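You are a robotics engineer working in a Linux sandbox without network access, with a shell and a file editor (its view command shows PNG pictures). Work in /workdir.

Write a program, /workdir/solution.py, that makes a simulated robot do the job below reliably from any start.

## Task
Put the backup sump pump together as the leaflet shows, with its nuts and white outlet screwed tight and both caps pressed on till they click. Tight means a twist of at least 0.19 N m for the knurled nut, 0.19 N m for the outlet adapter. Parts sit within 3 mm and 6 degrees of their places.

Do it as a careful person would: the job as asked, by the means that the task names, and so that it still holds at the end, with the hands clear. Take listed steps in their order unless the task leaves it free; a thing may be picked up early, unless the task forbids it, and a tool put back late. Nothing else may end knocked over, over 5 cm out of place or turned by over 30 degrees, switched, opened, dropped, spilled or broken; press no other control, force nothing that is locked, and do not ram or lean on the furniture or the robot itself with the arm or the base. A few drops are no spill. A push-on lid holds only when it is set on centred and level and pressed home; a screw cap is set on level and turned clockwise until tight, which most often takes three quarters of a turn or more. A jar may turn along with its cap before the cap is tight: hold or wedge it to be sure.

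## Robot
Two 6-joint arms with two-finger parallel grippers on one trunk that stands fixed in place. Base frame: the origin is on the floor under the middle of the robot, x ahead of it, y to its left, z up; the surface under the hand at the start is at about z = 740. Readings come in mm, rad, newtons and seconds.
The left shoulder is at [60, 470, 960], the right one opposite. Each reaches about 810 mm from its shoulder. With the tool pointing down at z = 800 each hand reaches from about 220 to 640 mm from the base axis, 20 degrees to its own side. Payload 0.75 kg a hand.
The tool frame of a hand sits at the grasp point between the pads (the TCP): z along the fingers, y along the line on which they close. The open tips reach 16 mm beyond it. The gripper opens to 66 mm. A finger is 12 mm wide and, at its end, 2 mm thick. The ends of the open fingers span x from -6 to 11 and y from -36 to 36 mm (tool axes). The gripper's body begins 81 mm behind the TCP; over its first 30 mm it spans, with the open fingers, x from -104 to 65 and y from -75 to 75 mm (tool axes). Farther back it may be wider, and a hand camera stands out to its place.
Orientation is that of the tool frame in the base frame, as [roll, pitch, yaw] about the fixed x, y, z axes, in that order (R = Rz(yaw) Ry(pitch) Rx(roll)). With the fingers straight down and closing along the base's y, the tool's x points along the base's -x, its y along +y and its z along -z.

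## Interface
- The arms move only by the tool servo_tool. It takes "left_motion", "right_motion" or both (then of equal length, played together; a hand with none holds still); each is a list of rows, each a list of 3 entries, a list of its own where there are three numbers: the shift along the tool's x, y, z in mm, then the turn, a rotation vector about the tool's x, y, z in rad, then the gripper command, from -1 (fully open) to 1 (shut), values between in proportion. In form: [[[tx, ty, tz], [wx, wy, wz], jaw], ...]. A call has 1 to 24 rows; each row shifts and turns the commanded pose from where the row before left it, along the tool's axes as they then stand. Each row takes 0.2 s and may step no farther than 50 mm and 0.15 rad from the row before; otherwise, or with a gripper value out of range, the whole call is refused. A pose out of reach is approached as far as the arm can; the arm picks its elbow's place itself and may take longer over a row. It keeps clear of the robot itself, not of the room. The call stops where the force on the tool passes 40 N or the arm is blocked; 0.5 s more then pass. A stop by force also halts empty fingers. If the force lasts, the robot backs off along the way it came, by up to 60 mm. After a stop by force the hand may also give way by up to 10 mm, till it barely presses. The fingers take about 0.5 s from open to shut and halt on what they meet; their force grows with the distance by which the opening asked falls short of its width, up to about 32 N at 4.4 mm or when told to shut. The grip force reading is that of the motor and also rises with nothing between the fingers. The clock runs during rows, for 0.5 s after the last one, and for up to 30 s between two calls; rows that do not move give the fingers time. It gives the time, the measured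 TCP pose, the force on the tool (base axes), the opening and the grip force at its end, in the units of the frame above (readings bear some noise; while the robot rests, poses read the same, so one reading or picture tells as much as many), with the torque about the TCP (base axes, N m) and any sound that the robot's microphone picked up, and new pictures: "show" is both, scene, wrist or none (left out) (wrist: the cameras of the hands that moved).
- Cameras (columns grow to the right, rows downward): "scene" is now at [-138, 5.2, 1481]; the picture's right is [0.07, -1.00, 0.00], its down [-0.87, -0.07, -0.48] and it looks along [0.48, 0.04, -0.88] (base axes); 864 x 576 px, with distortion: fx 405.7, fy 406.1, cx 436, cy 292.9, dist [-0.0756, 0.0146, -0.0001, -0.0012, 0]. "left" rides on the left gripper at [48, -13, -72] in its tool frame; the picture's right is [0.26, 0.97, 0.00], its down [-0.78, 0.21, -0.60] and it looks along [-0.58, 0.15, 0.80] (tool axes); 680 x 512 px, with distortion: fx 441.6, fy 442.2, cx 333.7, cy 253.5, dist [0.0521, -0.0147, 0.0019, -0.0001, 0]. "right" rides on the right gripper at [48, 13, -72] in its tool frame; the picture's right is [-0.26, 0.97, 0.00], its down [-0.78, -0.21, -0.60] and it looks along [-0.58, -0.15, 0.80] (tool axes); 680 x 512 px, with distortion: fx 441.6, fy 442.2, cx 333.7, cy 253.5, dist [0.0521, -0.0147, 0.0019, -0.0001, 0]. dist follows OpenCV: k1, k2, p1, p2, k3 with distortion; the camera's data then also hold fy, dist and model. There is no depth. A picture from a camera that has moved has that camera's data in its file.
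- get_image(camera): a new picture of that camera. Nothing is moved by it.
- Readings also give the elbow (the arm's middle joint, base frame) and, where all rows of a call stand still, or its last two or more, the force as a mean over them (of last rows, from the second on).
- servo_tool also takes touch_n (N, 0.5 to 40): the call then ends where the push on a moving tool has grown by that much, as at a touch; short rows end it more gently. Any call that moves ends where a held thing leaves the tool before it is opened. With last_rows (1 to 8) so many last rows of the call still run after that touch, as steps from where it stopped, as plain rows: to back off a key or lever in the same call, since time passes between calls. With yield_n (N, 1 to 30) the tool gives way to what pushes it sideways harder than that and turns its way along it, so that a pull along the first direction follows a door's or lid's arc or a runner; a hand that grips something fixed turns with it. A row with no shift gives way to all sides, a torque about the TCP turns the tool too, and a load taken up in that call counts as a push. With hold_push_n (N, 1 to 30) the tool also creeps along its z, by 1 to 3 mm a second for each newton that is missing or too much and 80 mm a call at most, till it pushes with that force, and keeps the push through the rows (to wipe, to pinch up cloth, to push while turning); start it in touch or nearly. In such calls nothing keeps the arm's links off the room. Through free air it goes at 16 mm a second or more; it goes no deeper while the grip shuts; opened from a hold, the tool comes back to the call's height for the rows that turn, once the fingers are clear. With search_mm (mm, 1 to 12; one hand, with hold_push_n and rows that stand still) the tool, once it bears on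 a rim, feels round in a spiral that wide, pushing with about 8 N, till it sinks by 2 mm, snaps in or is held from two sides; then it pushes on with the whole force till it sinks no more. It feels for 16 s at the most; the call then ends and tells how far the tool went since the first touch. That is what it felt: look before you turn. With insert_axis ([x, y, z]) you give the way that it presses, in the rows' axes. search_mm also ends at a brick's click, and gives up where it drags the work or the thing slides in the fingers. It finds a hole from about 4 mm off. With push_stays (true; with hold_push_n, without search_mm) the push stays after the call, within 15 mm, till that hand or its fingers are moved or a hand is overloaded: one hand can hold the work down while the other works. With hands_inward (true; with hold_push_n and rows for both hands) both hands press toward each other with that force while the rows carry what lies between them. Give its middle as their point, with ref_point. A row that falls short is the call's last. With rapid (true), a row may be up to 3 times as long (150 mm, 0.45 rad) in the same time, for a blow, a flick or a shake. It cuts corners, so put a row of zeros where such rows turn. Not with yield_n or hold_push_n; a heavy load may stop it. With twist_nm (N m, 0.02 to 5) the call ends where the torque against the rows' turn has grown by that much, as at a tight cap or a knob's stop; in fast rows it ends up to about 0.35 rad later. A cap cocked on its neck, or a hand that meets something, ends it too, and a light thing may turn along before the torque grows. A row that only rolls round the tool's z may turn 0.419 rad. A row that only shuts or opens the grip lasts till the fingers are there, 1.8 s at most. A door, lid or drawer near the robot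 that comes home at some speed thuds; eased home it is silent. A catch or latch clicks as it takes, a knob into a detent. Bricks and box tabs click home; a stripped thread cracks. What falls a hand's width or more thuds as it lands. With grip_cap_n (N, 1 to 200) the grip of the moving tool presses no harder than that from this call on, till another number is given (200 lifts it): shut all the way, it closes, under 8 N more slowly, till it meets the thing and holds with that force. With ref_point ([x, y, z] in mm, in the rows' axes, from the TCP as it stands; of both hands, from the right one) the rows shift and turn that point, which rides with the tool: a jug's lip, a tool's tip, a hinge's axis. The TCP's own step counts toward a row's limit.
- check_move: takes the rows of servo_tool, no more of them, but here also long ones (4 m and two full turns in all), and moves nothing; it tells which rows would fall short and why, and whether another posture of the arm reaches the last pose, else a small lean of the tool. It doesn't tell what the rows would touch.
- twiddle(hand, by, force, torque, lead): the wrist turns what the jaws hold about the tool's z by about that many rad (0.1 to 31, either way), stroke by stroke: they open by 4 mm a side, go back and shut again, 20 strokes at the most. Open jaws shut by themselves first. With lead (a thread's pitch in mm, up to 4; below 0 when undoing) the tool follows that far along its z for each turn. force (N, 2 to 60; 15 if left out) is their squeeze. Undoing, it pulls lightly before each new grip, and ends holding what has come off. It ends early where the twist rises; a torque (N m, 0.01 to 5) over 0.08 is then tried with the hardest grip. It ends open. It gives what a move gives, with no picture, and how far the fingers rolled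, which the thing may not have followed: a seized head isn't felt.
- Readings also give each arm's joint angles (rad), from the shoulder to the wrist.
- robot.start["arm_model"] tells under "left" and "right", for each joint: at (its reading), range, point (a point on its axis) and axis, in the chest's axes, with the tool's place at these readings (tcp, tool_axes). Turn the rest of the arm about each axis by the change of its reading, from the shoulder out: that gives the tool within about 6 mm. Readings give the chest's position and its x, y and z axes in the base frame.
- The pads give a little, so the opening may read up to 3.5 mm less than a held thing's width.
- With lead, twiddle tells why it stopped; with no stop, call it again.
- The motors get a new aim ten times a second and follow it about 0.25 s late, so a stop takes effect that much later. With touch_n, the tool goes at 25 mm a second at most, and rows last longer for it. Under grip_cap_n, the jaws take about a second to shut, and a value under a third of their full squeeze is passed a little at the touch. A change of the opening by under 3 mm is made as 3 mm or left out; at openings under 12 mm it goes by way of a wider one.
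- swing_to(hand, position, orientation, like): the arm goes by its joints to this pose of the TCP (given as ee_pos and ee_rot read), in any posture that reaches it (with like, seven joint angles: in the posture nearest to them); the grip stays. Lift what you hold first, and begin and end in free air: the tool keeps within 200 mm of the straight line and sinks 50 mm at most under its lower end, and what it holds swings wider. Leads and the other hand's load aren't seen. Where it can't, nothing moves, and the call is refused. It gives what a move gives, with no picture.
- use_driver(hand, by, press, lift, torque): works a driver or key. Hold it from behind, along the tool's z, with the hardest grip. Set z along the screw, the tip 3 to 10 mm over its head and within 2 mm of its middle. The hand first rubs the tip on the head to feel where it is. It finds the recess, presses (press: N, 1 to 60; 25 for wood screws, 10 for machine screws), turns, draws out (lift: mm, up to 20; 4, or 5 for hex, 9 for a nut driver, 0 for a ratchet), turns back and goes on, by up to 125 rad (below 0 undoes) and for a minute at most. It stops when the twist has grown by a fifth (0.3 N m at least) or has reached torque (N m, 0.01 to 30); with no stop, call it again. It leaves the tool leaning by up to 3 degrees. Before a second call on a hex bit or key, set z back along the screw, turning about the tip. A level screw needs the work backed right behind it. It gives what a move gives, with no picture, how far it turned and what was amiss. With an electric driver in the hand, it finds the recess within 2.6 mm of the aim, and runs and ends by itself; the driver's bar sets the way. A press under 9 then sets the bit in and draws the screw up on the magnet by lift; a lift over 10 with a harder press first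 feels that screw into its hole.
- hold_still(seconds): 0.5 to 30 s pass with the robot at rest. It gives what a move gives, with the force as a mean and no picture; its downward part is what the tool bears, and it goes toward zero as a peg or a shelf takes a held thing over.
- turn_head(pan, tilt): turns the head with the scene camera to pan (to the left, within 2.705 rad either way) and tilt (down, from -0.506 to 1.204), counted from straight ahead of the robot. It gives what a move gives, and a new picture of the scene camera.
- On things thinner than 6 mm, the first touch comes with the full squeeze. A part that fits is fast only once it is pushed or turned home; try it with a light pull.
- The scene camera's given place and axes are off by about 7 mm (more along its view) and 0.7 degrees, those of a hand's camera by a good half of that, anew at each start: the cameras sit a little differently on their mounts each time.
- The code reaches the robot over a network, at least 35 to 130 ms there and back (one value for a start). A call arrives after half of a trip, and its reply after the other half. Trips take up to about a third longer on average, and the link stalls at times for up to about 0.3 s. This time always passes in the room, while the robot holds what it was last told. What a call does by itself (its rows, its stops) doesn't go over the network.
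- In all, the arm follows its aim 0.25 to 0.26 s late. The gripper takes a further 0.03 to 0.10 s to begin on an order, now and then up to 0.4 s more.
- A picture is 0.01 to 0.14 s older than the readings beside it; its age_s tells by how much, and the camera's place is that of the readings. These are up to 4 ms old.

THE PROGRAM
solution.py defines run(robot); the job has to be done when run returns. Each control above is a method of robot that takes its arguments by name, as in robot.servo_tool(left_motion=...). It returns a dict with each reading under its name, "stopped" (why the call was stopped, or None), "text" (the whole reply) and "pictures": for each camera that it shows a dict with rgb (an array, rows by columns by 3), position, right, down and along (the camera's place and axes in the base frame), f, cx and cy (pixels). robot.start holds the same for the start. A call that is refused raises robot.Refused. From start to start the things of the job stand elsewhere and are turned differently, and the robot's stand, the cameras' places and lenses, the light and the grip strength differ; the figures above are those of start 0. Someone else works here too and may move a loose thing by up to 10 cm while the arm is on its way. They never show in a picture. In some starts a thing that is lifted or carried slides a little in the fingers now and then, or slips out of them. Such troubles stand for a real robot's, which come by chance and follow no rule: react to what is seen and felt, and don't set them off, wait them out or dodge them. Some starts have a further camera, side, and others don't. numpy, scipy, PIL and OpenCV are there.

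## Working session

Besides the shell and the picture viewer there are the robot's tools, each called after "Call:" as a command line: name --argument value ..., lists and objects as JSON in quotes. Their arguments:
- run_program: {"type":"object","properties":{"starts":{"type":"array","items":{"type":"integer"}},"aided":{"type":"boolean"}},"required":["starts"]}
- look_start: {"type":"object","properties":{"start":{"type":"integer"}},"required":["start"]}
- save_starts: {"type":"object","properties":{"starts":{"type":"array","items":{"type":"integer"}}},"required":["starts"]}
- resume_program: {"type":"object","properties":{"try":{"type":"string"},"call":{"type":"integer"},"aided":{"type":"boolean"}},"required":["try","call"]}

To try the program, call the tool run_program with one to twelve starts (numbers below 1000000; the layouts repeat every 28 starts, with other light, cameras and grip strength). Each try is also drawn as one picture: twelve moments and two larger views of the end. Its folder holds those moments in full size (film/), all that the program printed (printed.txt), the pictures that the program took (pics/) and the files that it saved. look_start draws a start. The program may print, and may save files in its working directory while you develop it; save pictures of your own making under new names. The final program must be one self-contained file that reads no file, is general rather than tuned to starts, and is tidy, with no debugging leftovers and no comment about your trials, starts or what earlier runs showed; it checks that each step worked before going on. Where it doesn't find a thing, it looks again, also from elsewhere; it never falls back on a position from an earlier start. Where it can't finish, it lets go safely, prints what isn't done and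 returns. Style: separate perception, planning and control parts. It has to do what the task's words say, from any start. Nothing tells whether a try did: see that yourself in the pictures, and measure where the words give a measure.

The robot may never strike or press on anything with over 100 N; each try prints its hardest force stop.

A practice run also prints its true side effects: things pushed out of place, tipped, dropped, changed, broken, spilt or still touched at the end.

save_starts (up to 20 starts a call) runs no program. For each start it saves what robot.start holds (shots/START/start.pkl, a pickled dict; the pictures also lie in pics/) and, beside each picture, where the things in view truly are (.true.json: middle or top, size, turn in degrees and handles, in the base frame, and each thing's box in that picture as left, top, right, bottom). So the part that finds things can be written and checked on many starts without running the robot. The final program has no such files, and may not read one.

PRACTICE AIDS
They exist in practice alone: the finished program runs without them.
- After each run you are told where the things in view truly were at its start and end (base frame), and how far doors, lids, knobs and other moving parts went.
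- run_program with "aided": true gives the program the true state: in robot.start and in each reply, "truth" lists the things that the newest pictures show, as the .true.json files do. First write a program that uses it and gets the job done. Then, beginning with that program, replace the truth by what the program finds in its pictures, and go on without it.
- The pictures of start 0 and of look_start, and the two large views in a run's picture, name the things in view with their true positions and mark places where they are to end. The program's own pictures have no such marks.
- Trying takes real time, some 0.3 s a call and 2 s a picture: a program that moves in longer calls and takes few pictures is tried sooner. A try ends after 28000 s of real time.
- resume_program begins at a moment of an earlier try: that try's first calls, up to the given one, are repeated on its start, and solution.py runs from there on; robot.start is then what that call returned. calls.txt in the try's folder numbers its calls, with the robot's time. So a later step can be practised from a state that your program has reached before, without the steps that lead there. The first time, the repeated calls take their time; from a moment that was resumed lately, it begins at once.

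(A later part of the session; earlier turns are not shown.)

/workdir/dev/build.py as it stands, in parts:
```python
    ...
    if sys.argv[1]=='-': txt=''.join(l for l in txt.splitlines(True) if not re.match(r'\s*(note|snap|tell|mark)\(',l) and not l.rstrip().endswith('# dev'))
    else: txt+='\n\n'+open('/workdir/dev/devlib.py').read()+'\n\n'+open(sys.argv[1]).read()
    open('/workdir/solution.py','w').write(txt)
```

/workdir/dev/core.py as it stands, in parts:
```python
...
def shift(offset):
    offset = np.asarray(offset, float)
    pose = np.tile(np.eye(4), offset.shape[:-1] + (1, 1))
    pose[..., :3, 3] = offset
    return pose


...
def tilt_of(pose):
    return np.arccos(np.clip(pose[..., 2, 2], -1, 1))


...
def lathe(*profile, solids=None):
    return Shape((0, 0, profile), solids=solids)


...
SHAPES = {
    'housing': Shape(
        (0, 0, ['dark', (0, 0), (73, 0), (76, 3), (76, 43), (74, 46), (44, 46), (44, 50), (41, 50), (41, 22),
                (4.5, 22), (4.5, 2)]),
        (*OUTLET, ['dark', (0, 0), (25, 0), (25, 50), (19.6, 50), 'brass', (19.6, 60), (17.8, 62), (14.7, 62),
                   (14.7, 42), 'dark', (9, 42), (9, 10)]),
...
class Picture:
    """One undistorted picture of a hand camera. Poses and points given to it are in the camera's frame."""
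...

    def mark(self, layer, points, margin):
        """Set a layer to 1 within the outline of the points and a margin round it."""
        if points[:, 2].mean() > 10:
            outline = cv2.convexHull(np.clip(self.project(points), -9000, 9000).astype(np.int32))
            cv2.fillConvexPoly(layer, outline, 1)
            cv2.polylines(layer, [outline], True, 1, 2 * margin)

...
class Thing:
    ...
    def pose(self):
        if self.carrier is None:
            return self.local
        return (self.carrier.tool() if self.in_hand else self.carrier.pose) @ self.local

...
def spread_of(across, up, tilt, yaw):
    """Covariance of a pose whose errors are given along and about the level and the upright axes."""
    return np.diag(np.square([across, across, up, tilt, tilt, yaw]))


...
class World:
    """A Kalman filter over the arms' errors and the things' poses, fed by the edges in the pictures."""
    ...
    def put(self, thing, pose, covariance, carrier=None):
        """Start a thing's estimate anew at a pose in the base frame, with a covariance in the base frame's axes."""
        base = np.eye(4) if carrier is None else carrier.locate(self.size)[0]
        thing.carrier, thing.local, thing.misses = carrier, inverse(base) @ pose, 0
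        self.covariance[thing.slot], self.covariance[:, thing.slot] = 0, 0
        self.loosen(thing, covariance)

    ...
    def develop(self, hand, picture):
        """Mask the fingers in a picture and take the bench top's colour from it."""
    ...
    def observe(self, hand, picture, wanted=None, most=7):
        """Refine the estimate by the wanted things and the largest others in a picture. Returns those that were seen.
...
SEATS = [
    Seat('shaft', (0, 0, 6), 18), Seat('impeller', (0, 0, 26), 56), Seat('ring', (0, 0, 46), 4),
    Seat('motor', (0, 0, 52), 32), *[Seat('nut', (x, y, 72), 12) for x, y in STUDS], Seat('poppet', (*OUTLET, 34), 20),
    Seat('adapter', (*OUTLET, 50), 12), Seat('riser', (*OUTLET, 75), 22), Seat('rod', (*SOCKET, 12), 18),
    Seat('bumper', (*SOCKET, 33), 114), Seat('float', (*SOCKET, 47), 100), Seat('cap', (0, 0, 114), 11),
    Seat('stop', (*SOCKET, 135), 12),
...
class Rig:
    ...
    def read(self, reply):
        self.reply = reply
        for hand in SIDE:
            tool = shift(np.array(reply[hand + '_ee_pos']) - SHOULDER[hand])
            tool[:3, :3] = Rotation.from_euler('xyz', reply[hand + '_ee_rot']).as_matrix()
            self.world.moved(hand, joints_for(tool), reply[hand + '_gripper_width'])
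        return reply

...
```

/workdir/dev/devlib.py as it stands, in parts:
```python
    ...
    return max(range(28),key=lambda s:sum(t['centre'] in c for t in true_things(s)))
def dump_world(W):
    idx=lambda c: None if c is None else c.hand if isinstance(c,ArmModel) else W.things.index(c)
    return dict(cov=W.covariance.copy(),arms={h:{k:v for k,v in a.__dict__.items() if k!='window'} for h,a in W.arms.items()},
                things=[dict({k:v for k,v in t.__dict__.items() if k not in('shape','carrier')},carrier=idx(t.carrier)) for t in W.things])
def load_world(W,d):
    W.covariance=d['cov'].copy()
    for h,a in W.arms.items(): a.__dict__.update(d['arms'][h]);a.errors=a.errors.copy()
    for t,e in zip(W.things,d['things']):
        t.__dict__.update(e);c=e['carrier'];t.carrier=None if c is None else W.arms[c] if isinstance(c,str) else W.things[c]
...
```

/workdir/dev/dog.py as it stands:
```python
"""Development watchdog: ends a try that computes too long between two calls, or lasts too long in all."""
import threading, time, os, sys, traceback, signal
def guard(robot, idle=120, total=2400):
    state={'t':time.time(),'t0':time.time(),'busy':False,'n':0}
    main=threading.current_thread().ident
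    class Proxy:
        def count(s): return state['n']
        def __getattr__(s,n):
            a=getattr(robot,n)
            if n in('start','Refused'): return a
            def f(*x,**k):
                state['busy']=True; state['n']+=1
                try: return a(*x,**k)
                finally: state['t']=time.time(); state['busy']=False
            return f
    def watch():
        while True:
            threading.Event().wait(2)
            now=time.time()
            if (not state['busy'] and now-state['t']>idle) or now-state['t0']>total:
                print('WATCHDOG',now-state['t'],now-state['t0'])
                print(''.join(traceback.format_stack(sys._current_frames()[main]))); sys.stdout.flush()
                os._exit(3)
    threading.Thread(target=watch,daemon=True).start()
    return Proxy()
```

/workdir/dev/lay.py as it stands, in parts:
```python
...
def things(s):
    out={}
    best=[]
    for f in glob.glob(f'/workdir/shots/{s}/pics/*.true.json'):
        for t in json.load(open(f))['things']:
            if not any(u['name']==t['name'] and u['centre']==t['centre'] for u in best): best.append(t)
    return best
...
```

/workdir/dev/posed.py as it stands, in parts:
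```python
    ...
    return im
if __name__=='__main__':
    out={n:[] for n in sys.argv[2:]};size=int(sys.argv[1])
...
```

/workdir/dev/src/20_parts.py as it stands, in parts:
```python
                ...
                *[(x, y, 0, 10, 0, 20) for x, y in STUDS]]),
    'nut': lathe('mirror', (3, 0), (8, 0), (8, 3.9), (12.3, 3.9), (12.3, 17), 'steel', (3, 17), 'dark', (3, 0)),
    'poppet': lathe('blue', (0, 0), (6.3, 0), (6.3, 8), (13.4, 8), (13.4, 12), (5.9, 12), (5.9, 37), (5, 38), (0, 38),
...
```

```bash
cd /workdir; ls runs dev/old; for r in 009 010 011 012 013 014 016 017; do d=$(ls -d runs/$r* | head -1); echo "== $d"; sed -n '/^def run/,$p' $d/solution.py | head -42 | cut -c1-210; done | head -230
```

```text
dev/old:

runs:
003_start2
004_start2
005_start0
006_start0
007_start0
008_start18
008_start3
008_start9
009_start0
010_start20
010_start26
011_start0
011_start20
011_start22
012_start18
012_start22
013_start18
013_start3
014_start18
015_start1
015_start11
015_start12
015_start14
015_start16
015_start22
015_start24
015_start26
015_start27
015_start4
015_start6
015_start8
016_start3
016_start9
017_start3
018_start3
019_start3
020_start3
021_start3
022_start3
== runs/009_start0
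def run(robot):
    robot=guard(robot,total=900)
    np.set_printoptions(precision=1,suppress=True,linewidth=200)
    g=Rig(robot)
    def H(r): return [(t['centre'],t['yaw'],t['tilt'],t['foot_top_z']) for t in r.get('truth',[]) if 'housing' in t['name']]
    def say(t,r,h): print(t,r[h+'_ee_pos'],r[h+'_ft_force'],r[h+'_moment'],r[h+'_gripper_width'],r[h+'_finger_force'],r['stopped'],H(r))
    g.park('left');h='right'
    R=down(np.radians(-33))
    say('above',g.jmove(h,T(R,(413,-73,900)),still=0) if 0 else g.jmove(h,T(R,(413,-73,900)),show='both'),h)
    say('still',robot.hold_still(seconds=1),h)
    say('down',g.lmove(h,T(R,(413,-73,786)),step=20,show='both'),h)
    say('grip',g.lmove(h,T(R,(413,-73,786)),jaw=1,still=4,show='both'),h)
    say('drag',g.lmove(h,T(R,(383,-73,786)),step=5,still=2,show='both'),h)
    say('lift',g.lmove(h,T(R,(383,-73,850)),step=8,still=2,show='both'),h)
    say('still',robot.hold_still(seconds=1),h)
    R2=down(np.radians(20))
    say('move',g.lmove(h,T(R2,(370,-30,850)),step=8,still=2,show='both'),h)
    say('lower',g.lmove(h,T(R2,(370,-30,786)),step=8,still=2,show='both'),h)
    say('open',g.lmove(h,T(R2,(370,-30,786)),jaw=-1,still=3),h)
    r=g.lmove(h,T(R2,(370,-30,900)),step=20,show='both');say('up',r,h)
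    print(r['text'])
== runs/010_start20
def run(robot):
    robot=guard(robot,total=900)
    np.set_printoptions(precision=1,suppress=True,linewidth=200)
    g=Rig(robot)
    def H(r): return [(t['centre'][:2],t['yaw']) for t in r.get('truth',[]) if 'housing' in t['name']]
    def say(t,r): print(t,[(np.round(r[h+'_ee_pos']).tolist(),np.round(r[h+'_ft_force']).tolist(),r[h+'_gripper_width']) for h in SIGN],(r['stopped'] or '')[:30],H(r))
    def both(Ms,jaw,**k):
        rows={}
        for h in SIGN:
            C=g.cmd[h];rows[h+'_motion']=[]
            for M in Ms[h]:
                D=inv(C)@M; rows[h+'_motion'].append([D[:3,3].tolist(),rotvec(D[:3,:3]).tolist(),jaw]);C=M
            g.cmd[h]=C;g.jaw[h]=jaw
        g.r=robot.servo_tool(**rows,**k)
        if g.r['stopped']:
            for h in SIGN: g.cmd[h]=pose(g.r,h)
        return g.r
    t=[t for t in robot.start['truth'] if 'housing' in t['name']][0]
    a=np.radians(t['yaw']);u=np.array([np.cos(a),np.sin(a),0]);c=np.r_[t['centre'][:2],740]-6*u
    ends=sorted([c+118*u+[0,0,48],c-116*u+[0,0,30]],key=lambda p:-p[1])
    g.park('left');g.park('right');G={}
    for h,p in zip(SIGN,ends):
        az=np.arctan2(p[1]+SIGN[h]*470,p[0]-60)
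        for lean in np.radians(np.arange(0,60,5)):
            M=T(rz(az)@ry(-lean)@down(0),p)
            if feasible(h,M) and feasible(h,T(M[:3,:3],p+[0,0,60])) and ik(h,M)[2]>0.75: break
        print(h,np.degrees(lean),p)
        g.jmove(h,T(M[:3,:3],p+[0,0,120])@T(np.eye(3),(0,0,-30)));g.lmove(h,T(M[:3,:3],p+[0,0,40]),step=20)
        C=T(M[:3,:3],p+[0,0,8])
        for k in range(3):
            r=g.lmove(h,C,step=10);C[:3,3]+=0;e=p-np.array(r[h+'_ee_pos']);C=T(C[:3,:3],C[:3,3]+e*0.8)
        G[h]=g.cmd[h].copy()
    say('grip',both({h:[G[h]]*4 for h in SIGN},1.,show='scene'))
    for k in range(8):
        say('drag',both({h:[T(G[h][:3,:3],g.cmd[h][:3,3]+np.array([-4,0,0])*i) for i in range(1,6)] for h in SIGN},1.,show='wrist' if k%4==3 else 'none'))
    say('relax',both({h:[T(G[h][:3,:3],g.cmd[h][:3,3]+(np.array(g.r[h+'_ee_pos'])-g.cmd[h][:3,3])*i/3) for i in range(1,4)] for h in SIGN},1.))
    g.lmove('left',g.cmd['left'],jaw=-1,still=3);g.lmove('left',T(G['left'][:3,:3],g.cmd['left'][:3,3]+[0,0,100]),step=20)
    for k in range(4):
        say('one',g.lmove('right',T(G['right'][:3,:3],g.cmd['right'][:3,3]+[-20,0,0]),step=4,show='wrist' if k==3 else 'none'))
        if g.r['stopped']: g.cmd['right']=pose(g.r,'right')
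    g.lmove('right',T(G['right'][:3,:3],g.r['right_ee_pos']),step=5)
    g.lmove('right',g.cmd['right'],jaw=-1,still=3);say('end',g.lmove('right',T(G['right'][:3,:3],g.cmd['right'][:3,3]+[0,0,100]),step=20,show='both'))
== runs/011_start0
def run(robot):
    robot=guard(robot,total=900)
    np.set_printoptions(precision=1,suppress=True,linewidth=200)
    g=Rig(robot)
    def H(r): return [(t['centre'][:2],t['yaw']) for t in r.get('truth',[]) if 'housing' in t['name']]
    def say(t,r): print(t,*[(np.round(r[h+'_ee_pos']).astype(int).tolist(),np.round(r[h+'_ft_force']).astype(int).tolist()) for h in SIGN],(r['stopped'] or '')[:30],H(r))
    def both(Ms,**k):
        rows={}
        for h in SIGN:
            C=g.cmd[h];rows[h+'_motion']=[]
            for M in Ms[h]:
                D=inv(C)@M; rows[h+'_motion'].append([D[:3,3].tolist(),rotvec(D[:3,:3]).tolist(),g.jaw[h]]);C=M
            g.cmd[h]=C
        g.r=robot.servo_tool(**rows,**k)
        if g.r['stopped']:
            for h in SIGN: g.cmd[h]=pose(g.r,h)
        return g.r
    t=[t for t in robot.start['truth'] if 'housing' in t['name']][0]
    a=np.radians(t['yaw']);u=np.array([np.cos(a),np.sin(a),0]);c=np.r_[t['centre'][:2],740]-6*u
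    g.park('left');g.park('right');G={}
    if t['centre'][0]<450:
        g.jmove('right',T(rz(np.pi/2)@ry(-0.9)@down(0),(400,-50,930)))
        for k,yaw in enumerate((0,0.8,1.57,2.4,-0.8,-1.57)):
            g.jmove('left',T(down(yaw),(400,230,900)),jaw=-1 if k<4 else 1)
            g.r=dict(g.r,**{'pictures':robot.get_image(camera='right')['pictures']});g.keep(g.r,'see')
        g.save();return
    ends=sorted([('bore',c+118*u),('fork',c-116*u)],key=lambda p:-p[1][1])
    for h,(kind,p0) in zip(SIGN,ends):
        az=np.arctan2(p0[1]+SIGN[h]*470,p0[0]-60)*0.7;f=np.array([np.cos(az),np.sin(az),0])
        for lean in np.radians(np.arange(0,60,3)):
            R=rz(az)@ry(-lean)@down(0)
            edge=p0+f*-13+[0,0,62] if kind=='bore' else p0+f*15+[0,0,30]
            L=15 if kind=='bore' else 24
            p=edge-R@np.array([8+.204*L+3,0,16-L])
            M=T(R,p)
            if feasible(h,M) and feasible(h,T(M[:3,:3],p+[0,0,60])) and ik(h,M)[2]>0.6: break
        print(h,kind,np.degrees(lean),p)
        g.jmove(h,T(M[:3,:3],p+[0,0,120])@T(np.eye(3),(0,0,-30)),jaw=1 if kind=='bore' else 0.55)
        for back in(35,0):
            P=(M@T(np.eye(3),(0,0,-back)))[:3,3]
            C=T(R,P+(g.cmd[h][:3,3]-g.r[h+'_ee_pos']))
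            for k in range(3):
== runs/012_start18
def run(robot):
    robot=guard(robot,total=900)
    np.set_printoptions(precision=1,suppress=True,linewidth=200)
    g=Rig(robot);h='left';f=open('out.txt','w')
    def H(r): return [(t['centre'][:2],t['yaw']) for t in r.get('truth',[]) if 'housing' in t['name']]
    def say(t,r): print(t,np.array(r[h+'_ee_pos']),np.array(r[h+'_ft_force']),np.array(r[h+'_moment'])*10,np.degrees(ik(h,g.cmd[h])-joints(r,h)),r[h+'_gripper_width'],(r['stopped'] or '')[:50],H(r),file=f,flush
    t=[t for t in robot.start['truth'] if 'housing' in t['name']][0]
    a=np.radians(t['yaw']);u=np.array([np.cos(a),np.sin(a),0]);c=np.r_[t['centre'][:2],740]-6*u
    g.park('right');g.park('left')
    az=np.arctan2(c[1]-470,c[0]-60);p=c+rz(az)@[0,58.5,46]
    for lean in np.radians(np.arange(0,60,3)):
        R=rz(az)@ry(-lean)@down(0);M=T(R,p)
        if feasible(h,M) and feasible(h,T(R,p+[0,0,60])) and ik(h,M)[2]>0.6: break
    print(np.degrees(lean),p,file=f)
    g.jmove(h,T(R,p+[0,0,120])@T(np.eye(3),(0,0,-30)))
    for back in(45,0):
        P=T(R,p+[0,0,back]);qd=ik(h,P);qc=qd+ik(h,g.cmd[h])-joints(g.r,h)
        for k in range(3):
            r=g.lmove(h,fk(h,qc),step=10);qc=qc+(qd-joints(r,h))*0.9
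    say('grip',g.lmove(h,g.cmd[h],jaw=1,still=4,show='wrist'))
    G=g.cmd[h].copy();q0=ik(h,G)
    for j,d in((3,4),(4,4),(5,4),(1,-2.5),(2,3)):
        for s in(1,-1):
            q=q0.copy();q[j]+=np.radians(d*s);say('j%d'%j,g.lmove(h,fk(h,q),step=4,still=2))
            if g.r['stopped']: g.cmd[h]=pose(g.r,h)
        g.lmove(h,G,step=4)
    q=q0.copy()
    for k in range(16):
        q[0]+=np.radians(1.3);q[3]+=np.radians(0.0)
        say('drag',g.lmove(h,fk(h,q),step=3,show='wrist' if k%3==0 else 'none'))
        if g.r['stopped']: g.cmd[h]=pose(g.r,h);break
    g.lmove(h,pose(g.r,h),step=6)
    g.lmove(h,g.cmd[h],jaw=-1,still=3);say('end',g.lmove(h,T(R,g.cmd[h][:3,3]+[0,0,100]),step=20,show='both'))
    g.save()
== runs/013_start18
def run(robot):
    robot=guard(robot,total=900)
    g=Rig(robot);h='right'
    g.park('left')
    M=T(down(0.6),(420,-80,900));g.jmove(h,M);q=ik(h,M)
    d=np.radians([.06,.25,.25,.1,.12,.1])
    for s,n in((1,12),(-1,16),(1,14)):
        for k in range(n):
            q=q+s*d;g.play(h,[fk(h,q)],tag='step')
        g.r=robot.hold_still(seconds=3);g.keep(g.r,'hold')
    for s in(-1,1,-1,1):
        q=q+s*d*13;g.play(h,[fk(h,q)],tag='jump');g.r=robot.hold_still(seconds=1);g.keep(g.r,'hold')
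    for s in(-1,1,-1,1):
        g.play(h,[fk(h,q+s*d*13*(i+1)/4) for i in range(4)],tag='ramp');q=q+s*d*13;g.r=robot.hold_still(seconds=1);g.keep(g.r,'hold')
    g.save()
== runs/014_start18
def run(robot):
    robot=guard(robot,total=900)
    g=Rig(robot);h='right'
    g.park('left')
    M=T(down(0.6),(420,-80,900));g.jmove(h,M);q=ik(h,M)
    d=np.radians([.06,.25,.25,.1,.12,.1])
    for s,n in((1,12),(-1,16),(1,14)):
        for k in range(n):
            q=q+s*d;g.play(h,[fk(h,q)],tag='step')
        g.r=robot.hold_still(seconds=3);g.keep(g.r,'hold')
    for s in(-1,1,-1,1):
        q=q+s*d*10;g.play(h,[fk(h,q)],tag='jump');g.r=robot.hold_still(seconds=1);g.keep(g.r,'hold')
    for s in(-1,1,-1,1):
        g.play(h,[fk(h,q+s*d*10*(i+1)/4) for i in range(4)],tag='ramp');q=q+s*d*10;g.r=robot.hold_still(seconds=1);g.keep(g.r,'hold')
    g.save()
== runs/016_start3
def run(robot):
    robot=guard(robot,total=1200)
    def rp(r,h):
        M=shift(r[h+'_ee_pos']);M[:3,:3]=Rotation.from_euler('xyz',r[h+'_ee_rot']).as_matrix();return M
    rq=lambda r,h: joints_for(shift(-SHOULDER[h])@rp(r,h))
    fk=lambda h,q: shift(SHOULDER[h])@link_frames(q)[6]
    aim={h:rq(robot.start,h) for h in SIDE};log=[];rng=np.random.default_rng(1)
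    def go(goal,n=None,still=0,tag=''):
        n=n or int(max(np.abs(goal[h]-aim[h]).max() for h in SIDE)/0.05)+1
        rows={}
        for h in SIDE:
            P=[fk(h,aim[h]+(goal[h]-aim[h])*min(i/n,1)) for i in range(n+1+still)]
            rows[h]=[[t[:3].tolist(),t[3:].tolist(),-1] for t in (to_twist(inverse(a)@b) for a,b in zip(P,P[1:]))];aim[h]=goal[h].copy()
        for k in range(0,n+still,24): r=robot.servo_tool(**{h+'_motion':rows[h][k:k+24] for h in SIDE})
        log.append((tag,{h:(aim[h].copy(),rq(r,h),np.array(r[h+'_joint angles'])) for h in SIDE},r['clock'],r['stopped']))
        return r
    for pi,(x,y,z,lean) in enumerate(((420,200,920,0),(600,200,920,.6))):
        base={h:joints_for(shift(-SHOULDER[h])@shift((x,y*SIDE[h],z))@pointing(bearing(np.array([x,y*SIDE[h],z])-SHOULDER[h]),lean)) for h in SIDE}
        r=go(base,tag='big')
        for cyc in range(3):
            for sgn in (1,-1):
                st=np.radians([.15,.25,.25,.5,.5,.5])*(1,2,.6)[cyc]*sgn*np.array([1,1,-1,1,1,1] if cyc!=1 else [1,1,1,1,-1,1])
                for k in range((10,6,16)[cyc]): go({h:aim[h]+st for h in SIDE},n=1,tag=f'step{pi}')
                go(aim.copy(),n=3,tag='wait')
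    pickle.dump(log,open('log.pkl','wb'));print(r['text'])
== runs/017_start3
def run(robot):
    robot=guard(robot,total=1200);np.set_printoptions(precision=2,suppress=True,linewidth=200)
    def rp(r,h):
        M=shift(r[h+'_ee_pos']);M[:3,:3]=Rotation.from_euler('xyz',r[h+'_ee_rot']).as_matrix();return M
    aim={h:rp(robot.start,h) for h in SIDE};rng=np.random.default_rng(1);log=[]
    def go(goal,n=None,still=0):
        rows={}
        n=n or int(max(max(norm(goal[h][:3,3]-aim[h][:3,3])/40,norm(to_twist(inverse(aim[h])@goal[h])[3:])/.12) for h in SIDE))+1
        for h in SIDE:
            t=to_twist(inverse(aim[h])@goal[h]);P=[aim[h]@from_twist(t*min(i/n,1)) for i in range(n+1+still)]
            rows[h]=[[t[:3].tolist(),t[3:].tolist(),-1] for t in (to_twist(inverse(a)@b) for a,b in zip(P,P[1:]))];aim[h]=goal[h].copy()
        r=robot.servo_tool(**{h+'_motion':rows[h] for h in SIDE})
        return {h:to_twist(inverse(aim[h])@rp(r,h)) for h in SIDE}
    base={h:shift((420,200*SIDE[h],930))@pointing(bearing(np.array([420,200*SIDE[h],0])-SHOULDER[h]),0) for h in SIDE}
    go(base)
    for name,n,jit,still in (('fast same',1,0,0),('fast jit',1,1.5,0),('3 rows jit',3,1.5,0),('slow same',12,0,0),('slow jit',12,1.5,0),('fast jit still',1,1.5,4)):
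        E=[]
        for k in range(8):
            b={h:shift(rng.normal(size=3)*jit)@base[h] for h in SIDE}
            go({h:lift(45)@b[h] for h in SIDE},n=2);go({h:lift(12)@b[h] for h in SIDE},n=2)
            e=go(b,n=n,still=still);E.append([e[h] for h in SIDE])
        E=np.array(E);E[...,3:]*=57.3
        print(name,E.mean(0).ravel());print('   sd',E.std(0).ravel())
```

```bash
cd /workdir/runs; for d in 009_start0 010_start20 010_start26 011_start20 011_start22; do echo == $d; cut -c1-230 $d/printed.txt | head -22; done; cut -c1-220 012_start18/out.txt | head -32
```

```text
== 009_start0
above [408.4, -75.2, 901.4] [-6.7, -8.0, -0.8] [-0.11, 0.2, 0.0] 65.9 0.1 None [([444.0, -18.0, 782.0], 102.0, 0, [740.0, 824.0])]
still [409.3, -75.0, 901.4] [-7.0, -8.1, -0.2] [-0.11, 0.18, 0.0] 65.9 0.0 None [([444.0, -18.0, 782.0], 102.0, 0, [740.0, 824.0])]
down [413.4, -70.6, 791.0] [0.8, 0.7, 2.5] [-0.07, 0.15, -0.01] 65.9 0.1 None [([444.0, -18.0, 782.0], 102.0, 0, [740.0, 824.0])]
grip [413.2, -72.1, 789.5] [-1.7, -0.9, 5.9] [0.22, -0.17, -0.04] 34.7 32.1 None [([444.0, -18.0, 782.0], 102.0, 0, [740.0, 824.0])]
drag [408.3, -75.1, 789.3] [25.8, 22.8, 0.0] [-0.25, -0.01, -0.3] 34.2 32.4 None [([440.0, -20.0, 782.0], 101.0, 0, [740.0, 824.0])]
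!!  stopped in row 6 (right hand): the force on the tool passed its limit at 40 N (the readings are from after the stop); the commanded pose is now the measured one []
lift [393.6, -83.3, 792.8] [-0.4, -0.8, 4.9] [-0.09, 0.08, 0.01] 34.2 32.1 stopped in row 6 (right hand): the force on the tool passed its limit at 40 N (the readings are from after the stop); the commanded pose is now the measure
still [393.6, -83.3, 792.8] [-0.7, -0.6, 4.0] [-0.14, 0.14, -0.01] 34.2 32.0 None [([427.0, -31.0, 782.0], 98.0, 0, [740.0, 824.0])]
!!  stopped in row 7 (right hand): the force on the tool passed its limit at 40 N (the readings are from after the stop); the commanded pose is now the measured one []
move [404.3, -84.7, 792.5] [7.9, 8.7, 1.7] [-0.01, -0.01, -0.34] 38.6 31.6 stopped in row 7 (right hand): the force on the tool passed its limit at 40 N (the readings are from after the stop); the commanded pose is now the measure
!!  stopped in row 7 (right hand): the force on the tool passed its limit at 59 N (the readings are from after the stop); the commanded pose is now the measured one []
lower [405.9, -86.1, 784.8] [-3.5, -4.0, 5.9] [0.73, -0.08, -0.14] 37.8 31.9 stopped in row 7 (right hand): the force on the tool passed its limit at 59 N (the readings are from after the stop); the commanded pose is now the measu
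open [408.3, -87.8, 786.8] [0.7, -2.1, 2.7] [-0.15, 0.11, 0.03] 65.4 0.1 None [([427.0, -29.0, 782.0], 100.0, 0, [740.0, 824.0])]
up [408.1, -83.4, 882.8] [1.6, 0.5, -4.4] [0.07, -0.16, 0.01] 65.6 0.1 None [([427.0, -29.0, 782.0], 100.0, 0, [740.0, 824.0])]
clock: 22.6
left_ee_pos: [300.7, 469.8, 997.6]
left_ee_rot: [-3.128, -0.011, -3.141]
left_ft_force: [-1.4, -0.3, 0.0]
left_moment: [-0.01, -0.11, -0.01]
left_gripper_width: 65.9
left_finger_force: 0.0
left_joint angles: [-0.01, -0.361, 0.0, 2.147, 0.014, 1.367, -0.016]
== 010_start20
left 10.0 [603.5 177.7 770. ]
right 29.999999999999996 [587.2 -55.7 788. ]
grip [([606.0, 178.0, 774.0], [2.0, -1.0, 13.0], 29.7), ([583.0, -48.0, 792.0], [-8.0, -7.0, 13.0], 50.1)]  [([595.0, 56.0], -94.0)]
drag [([598.0, 180.0, 774.0], [24.0, -12.0, 4.0], 29.7), ([575.0, -51.0, 793.0], [20.0, 16.0, 1.0], 49.0)]  [([594.0, 56.0], -93.0)]
drag [([569.0, 183.0, 757.0], [-4.0, 2.0, 1.0], 0.0), ([555.0, -66.0, 778.0], [-13.0, -13.0, 0.0], 8.4)] stopped in row 5 (left hand):  [([593.0, 56.0], -93.0)]
drag [([556.0, 188.0, 757.0], [11.0, -5.0, 0.0], 0.0), ([538.0, -65.0, 770.0], [10.0, 10.0, -5.0], 0.0)]  [([593.0, 56.0], -93.0)]
drag [([538.0, 191.0, 757.0], [12.0, -4.0, 1.0], 0.0), ([519.0, -65.0, 771.0], [10.0, 8.0, -6.0], 0.0)]  [([593.0, 56.0], -93.0)]
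drag [([517.0, 192.0, 757.0], [11.0, -4.0, -0.0], 0.0), ([498.0, -64.0, 772.0], [9.0, 9.0, -5.0], 0.0)]  [([593.0, 56.0], -93.0)]
drag [([498.0, 191.0, 757.0], [10.0, -3.0, -1.0], 0.0), ([478.0, -65.0, 772.0], [7.0, 8.0, -5.0], 0.0)]  [([593.0, 56.0], -93.0)]
drag [([479.0, 191.0, 757.0], [9.0, -4.0, 1.0], 0.0), ([459.0, -64.0, 773.0], [8.0, 8.0, -7.0], 0.0)]  [([593.0, 56.0], -93.0)]
drag [([458.0, 191.0, 757.0], [10.0, -4.0, 0.0], 0.0), ([439.0, -64.0, 772.0], [7.0, 7.0, -6.0], 0.0)]  [([593.0, 56.0], -93.0)]
relax [([457.0, 191.0, 757.0], [-4.0, 2.0, 1.0], 0.0), ([442.0, -61.0, 776.0], [-3.0, -4.0, 1.0], 0.0)]  [([593.0, 56.0], -93.0)]
one [([455.0, 194.0, 847.0], [1.0, -1.0, -4.0], 65.5), ([424.0, -63.0, 769.0], [5.0, 6.0, -6.0], 0.0)]  [([593.0, 56.0], -93.0)]
one [([455.0, 194.0, 848.0], [2.0, -2.0, -4.0], 65.5), ([404.0, -62.0, 769.0], [5.0, 7.0, -5.0], 0.0)]  [([593.0, 56.0], -93.0)]
one [([455.0, 193.0, 848.0], [2.0, -2.0, -4.0], 65.5), ([385.0, -61.0, 769.0], [5.0, 7.0, -6.0], 0.0)]  [([593.0, 56.0], -93.0)]
one [([455.0, 193.0, 849.0], [2.0, -1.0, -4.0], 65.5), ([365.0, -62.0, 769.0], [4.0, 7.0, -4.0], 0.0)]  [([593.0, 56.0], -93.0)]
end [([455.0, 193.0, 850.0], [2.0, -2.0, -3.0], 65.5), ([365.0, -63.0, 863.0], [1.0, 0.0, -6.0], 65.5)]  [([593.0, 56.0], -93.0)]
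== 010_start26
left 14.999999999999998 [599.  152.8 770. ]
right 20.0 [566.4 -78.9 788. ]
grip [([601.0, 155.0, 772.0], [-11.0, 7.0, 10.0], 29.8), ([565.0, -82.0, 785.0], [-14.0, -12.0, 6.0], 53.2)]  [([582.0, 32.0], -98.0)]
drag [([593.0, 156.0, 773.0], [23.0, -11.0, 3.0], 29.8), ([559.0, -88.0, 783.0], [19.0, 11.0, 0.0], 49.5)]  [([579.0, 32.0], -97.0)]
drag [([569.0, 166.0, 762.0], [-6.0, 4.0, 1.0], 0.0), ([534.0, -98.0, 768.0], [-6.0, -5.0, -0.0], 0.0)] stopped in row 5 (right hand): [([577.0, 33.0], -96.0)]
drag [([551.0, 169.0, 755.0], [11.0, -6.0, -3.0], 0.0), ([517.0, -102.0, 760.0], [11.0, 7.0, -4.0], 0.0)]  [([577.0, 33.0], -96.0)]
drag [([530.0, 169.0, 755.0], [10.0, -5.0, -4.0], 0.0), ([498.0, -102.0, 760.0], [9.0, 6.0, -4.0], 0.0)]  [([577.0, 33.0], -96.0)]
drag [([512.0, 169.0, 755.0], [9.0, -6.0, -4.0], 0.0), ([477.0, -101.0, 760.0], [8.0, 7.0, -4.0], 0.0)]  [([577.0, 33.0], -96.0)]
drag [([491.0, 169.0, 756.0], [8.0, -5.0, -4.0], 0.0), ([456.0, -101.0, 761.0], [8.0, 7.0, -5.0], 0.0)]  [([577.0, 33.0], -96.0)]
drag [([471.0, 168.0, 756.0], [7.0, -6.0, -4.0], 0.0), ([436.0, -101.0, 761.0], [8.0, 7.0, -5.0], 0.0)]  [([577.0, 33.0], -96.0)]
drag [([451.0, 168.0, 756.0], [7.0, -6.0, -5.0], 0.0), ([416.0, -102.0, 762.0], [6.0, 7.0, -4.0], 0.0)]  [([577.0, 33.0], -96.0)]
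relax [([454.0, 169.0, 757.0], [4.0, -4.0, -2.0], 0.0), ([417.0, -102.0, 762.0], [3.0, 4.0, -2.0], 0.0)]  [([577.0, 33.0], -96.0)]
one [([451.0, 172.0, 849.0], [2.0, -1.0, -4.0], 65.9), ([404.0, -107.0, 760.0], [7.0, 6.0, -3.0], 0.0)]  [([577.0, 33.0], -96.0)]
one [([452.0, 171.0, 850.0], [2.0, -2.0, -4.0], 65.9), ([385.0, -108.0, 760.0], [7.0, 6.0, -2.0], 0.0)]  [([577.0, 33.0], -96.0)]
one [([452.0, 171.0, 850.0], [1.0, -2.0, -5.0], 65.9), ([364.0, -108.0, 760.0], [6.0, 5.0, -3.0], 0.0)]  [([577.0, 33.0], -96.0)]
one [([452.0, 171.0, 851.0], [1.0, -2.0, -5.0], 65.9), ([345.0, -108.0, 760.0], [6.0, 6.0, -4.0], 0.0)]  [([577.0, 33.0], -96.0)]
end [([452.0, 171.0, 852.0], [4.0, -1.0, -4.0], 65.9), ([345.0, -116.0, 852.0], [-1.0, 0.0, -5.0], 65.9)]  [([577.0, 33.0], -96.0)]
== 011_start20
left fork 18.0 [634.2 166.7 767.3]
right bore 24.000000000000004 [586.7 -56.  808.6]
in ([634, 168, 763], [3, -1, 0]) ([587, -52, 811], [12, 10, 5])  [([595.0, 56.0], -94.0)]
drag ([624, 169, 764], [25, -12, -1]) ([578, -51, 813], [25, 20, 3])  [([592.0, 56.0], -93.0)]
drag ([607, 168, 768], [23, -11, 1]) ([563, -54, 817], [24, 19, 3])  [([579.0, 54.0], -92.0)]
drag ([588, 167, 771], [22, -10, 1]) ([546, -55, 820], [24, 18, 5])  [([563.0, 52.0], -91.0)]
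drag ([570, 168, 772], [20, -9, 3]) ([508, -58, 801], [2, 2, 2])  [([554.0, 53.0], -88.0)]
drag ([554, 170, 774], [22, -11, 3]) ([487, -62, 785], [9, 11, -5])  [([548.0, 54.0], -84.0)]
drag ([538, 170, 778], [22, -11, 3]) ([466, -63, 785], [8, 10, -5])  [([542.0, 55.0], -79.0)]
drag ([523, 170, 781], [1, -2, 0]) ([450, -63, 787], [-5, -4, 0]) stopped in row 5 (left hand):  [([536.0, 56.0], -75.0)]
end ([527, 172, 869], [1, 0, -5]) ([454, -66, 874], [1, 1, -6])  [([536.0, 56.0], -75.0)]
== 011_start22
left fork 21.0 [666.8 212.6 768.2]
right bore 42.0 [620.3 -13.3 812.2]
in ([668, 213, 768], [-6, 4, 2]) ([620, -9, 817], [10, 12, 4])  [([629.0, 100.0], -93.0)]
drag ([658, 216, 764], [26, -11, -1]) ([614, -21, 813], [18, 14, 4])  [([627.0, 100.0], -92.0)]
drag ([642, 219, 770], [24, -10, 0]) ([580, -16, 797], [6, 7, -1])  [([621.0, 101.0], -89.0)]
drag ([625, 219, 773], [23, -9, 2]) ([560, -21, 785], [10, 11, -5])  [([615.0, 102.0], -85.0)]
drag ([608, 220, 776], [25, -10, 2]) ([540, -21, 786], [8, 10, -6])  [([609.0, 103.0], -80.0)]
drag ([591, 219, 779], [27, -10, 1]) ([522, -22, 788], [8, 10, -5])  [([602.0, 103.0], -76.0)]
drag ([573, 219, 781], [27, -10, 2]) ([502, -22, 788], [7, 9, -5])  [([595.0, 105.0], -71.0)]
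drag ([556, 219, 783], [28, -11, 2]) ([484, -22, 790], [7, 8, -5])  [([588.0, 107.0], -66.0)]
end ([561, 221, 868], [0, 0, -5]) ([489, -25, 874], [0, 0, -5])  [([587.0, 107.0], -65.0)]
0.0 [540.5 139.6 786. ]
```

```bash
cd /workdir/dev; cat > t16.py <<'E'
# calibrate a part's model: free fit (no height prior) against the housing in the saved pictures
from vis import *
import core,glob
exec(open('devlib.py').read().split('def dump_world')[1].split('def mark')[0].join(['def dump_world','']))
def load(run,n):
    d=sorted(glob.glob(f'/workdir/runs/{run}*'))[-1];hand,data,st,truth=pickle.load(open(f'{d}/ov/{n:03d}.pkl','rb'))
    W=World(['housing','rack']+[x.name for x in SEATS]);load_world(W,st);return W,hand,W.develop(hand,Picture(data)),truth
if __name__=='__main__':
  for r,h in ((12.3,17),(12.0,17),(11.8,17),(12.0,16.5)):
    SHAPES['nut']=lathe('mirror', (3, 0), (8, 0), (8, 3.9), (r, 3.9), (r, h), 'steel', (3, h), 'dark', (3, 0));o=[]
    for n in (1,4,8,12,16):
        W,hand,pic,T=load('022',n);nut=W.things[6];z=77.7-(n-1)*0.3
        W.put(nut,W['housing'].pose@shift((0,64,z)),spread_of(.3,4,.003,.01),W['housing']);W.observe(hand,pic);o.append(nut.local[:3,3]-(0,64,z))
    print(r,h,*o)
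E
export OMP_NUM_THREADS=1 OPENBLAS_NUM_THREADS=1; python t16.py; python posed.py 330 nut rod 2>&1 | tail -3; sed -n 1,40p posed.py
```

```text
12.3 17 [-0.19  0.02 -1.85] [-0.04  0.08 -1.61] [-0.15  0.08 -1.57] [-0.22 -0.03 -1.28] [-0.2   0.06 -1.19]
12.0 17 [-0.11 -0.05 -1.2 ] [-0.22  0.04 -1.38] [-0.18  0.04 -1.22] [-0.05 -0.01 -0.98] [-0.13 -0.14 -0.61]
11.8 17 [-0.07  0.11 -0.95] [-0.12  0.11 -1.01] [-0.18  0.06 -0.85] [-0.13  0.04 -0.7 ] [-0.12 -0.02 -0.32]
12.0 16.5 [-0.05 -0.08 -0.62] [-0.1   0.02 -0.79] [-0.03  0.07 -0.36] [-0.04 -0.04 -0.42] [-0.09 -0.14 -0.09]
from vis import *
def posed():
    cache={}
    for s,k,h,bench,mount,sc in pickle.load(open('/workdir/dev/posed.pkl','rb')):
        if s not in cache: cache={s:views(f'015_start{s}')}
        pic=Picture(cache[s][k][3]);pic.hide_fingers(mount,66);pic.bench=bench
        yield s,pic,sc
def crop(pic,name,M,others,size=200,dots=True):
    sh=SHAPES[name];uv=pic.project(carry(M,sh.hull));c=(uv.min(0)+uv.max(0))/2;r=np.ptp(uv,axis=0).max()*.62+4;k=size/2/r
    im=cv2.warpAffine((255*(pic.rgb[...,::-1]/255.)**.75).astype(np.uint8),np.array([[k,0,size/2-k*c[0]],[0,k,size/2-k*c[1]]]),(size,size),flags=cv2.INTER_CUBIC)
    if dots:
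        _,px,n,a,b=visible_edges(pic,sh,M,others);off,st=pic.find_edges(px,n,a,b,2)
        for p,o,t in zip(px,off,st): cv2.circle(im,tuple(np.rint(((p-c)*k+size/2)*4).astype(int)),4,(0,255,0) if t>0 and abs(o)<1.3 else (0,0,255),-1,cv2.LINE_AA,2)
    return im
if __name__=='__main__':
    out={n:[] for n in sys.argv[2:]};size=int(sys.argv[1])
    for s,pic,sc in posed():
        for i,(n,M) in enumerate(sc):
            if n in out and M[2,3]>50 and pic.at(pic.free,pic.project(carry(M,SHAPES[n].hull))).all():
                out[n].append((norm(M[:3,3]),s,crop(pic,n,M,[(SHAPES[a],B) for j,(a,B) in enumerate(sc) if j!=i],size)))
    rows=[];per=1500//size
    for n,L in out.items():
        L=sorted(L,key=lambda e:e[0])[:per*4:2]
        ims=[e[2] for e in L]+[0*L[0][2]]*(2*per);rows+=[np.hstack(ims[:per]),np.hstack(ims[per:2*per])]
    cv2.imwrite('../view/a.png',np.vstack(rows))
```

```bash
cd /workdir/dev; python posed.py 370 rod; sed -i "s/(8, 3.9), (12.3, 3.9), (12.3, 17), 'steel', (3, 17)/(8, 3.9), (12, 3.9), (12, 16.6), 'steel', (3, 16.6)/" src/20_parts.py; grep -n "'nut'" src/20_parts.py
```

```text
128:    'nut': lathe('mirror', (3, 0), (8, 0), (8, 3.9), (12, 3.9), (12, 16.6), 'steel', (3, 16.6), 'dark', (3, 0)),
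```

View /workdir/view/a.png

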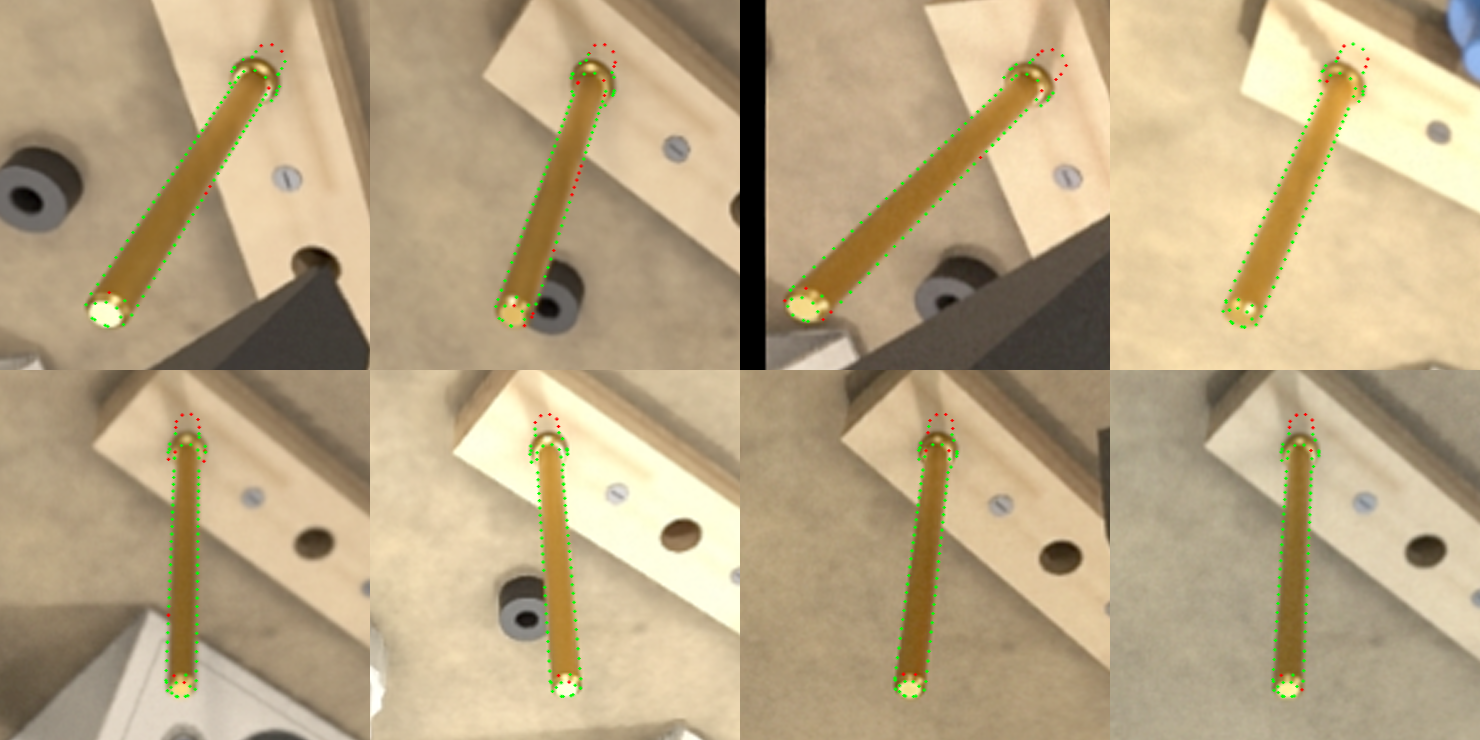

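```bash
cd /workdir/dev; python - <<'E'
from t16 import *
for n in (16,17,18,20,21,24):
    W,hand,pic,T=load('019',n);r=W['rod']
    print(n,r.known and r.place, r.known and np.degrees(tilt_of(r.pose)))
print([t for t in true_things(3) if t['name']=='float rod'])
E
```

```text
16 False False
17 [ 536.76 -218.38  743.48] 0.32058555922775117
18 [ 537.29 -216.5   741.32] 0.3379202236068164
20 [ 536.75 -216.32  741.05] 0.33147183990202045
21 [ 537.39 -214.67  739.01] 0.47836140843838915
24 [ 537.52 -214.93  739.02] 0.48179188174314436
[{'name': 'float rod', 'centre': [540.0, -215.0, 811.0], 'size': [12.0, 12.0, 135.0], 'yaw': -90.0, 'tilt': 0, 'foot_top_z': [744.0, 879.0], 'box': [174, 453, 183, 489]}]
```

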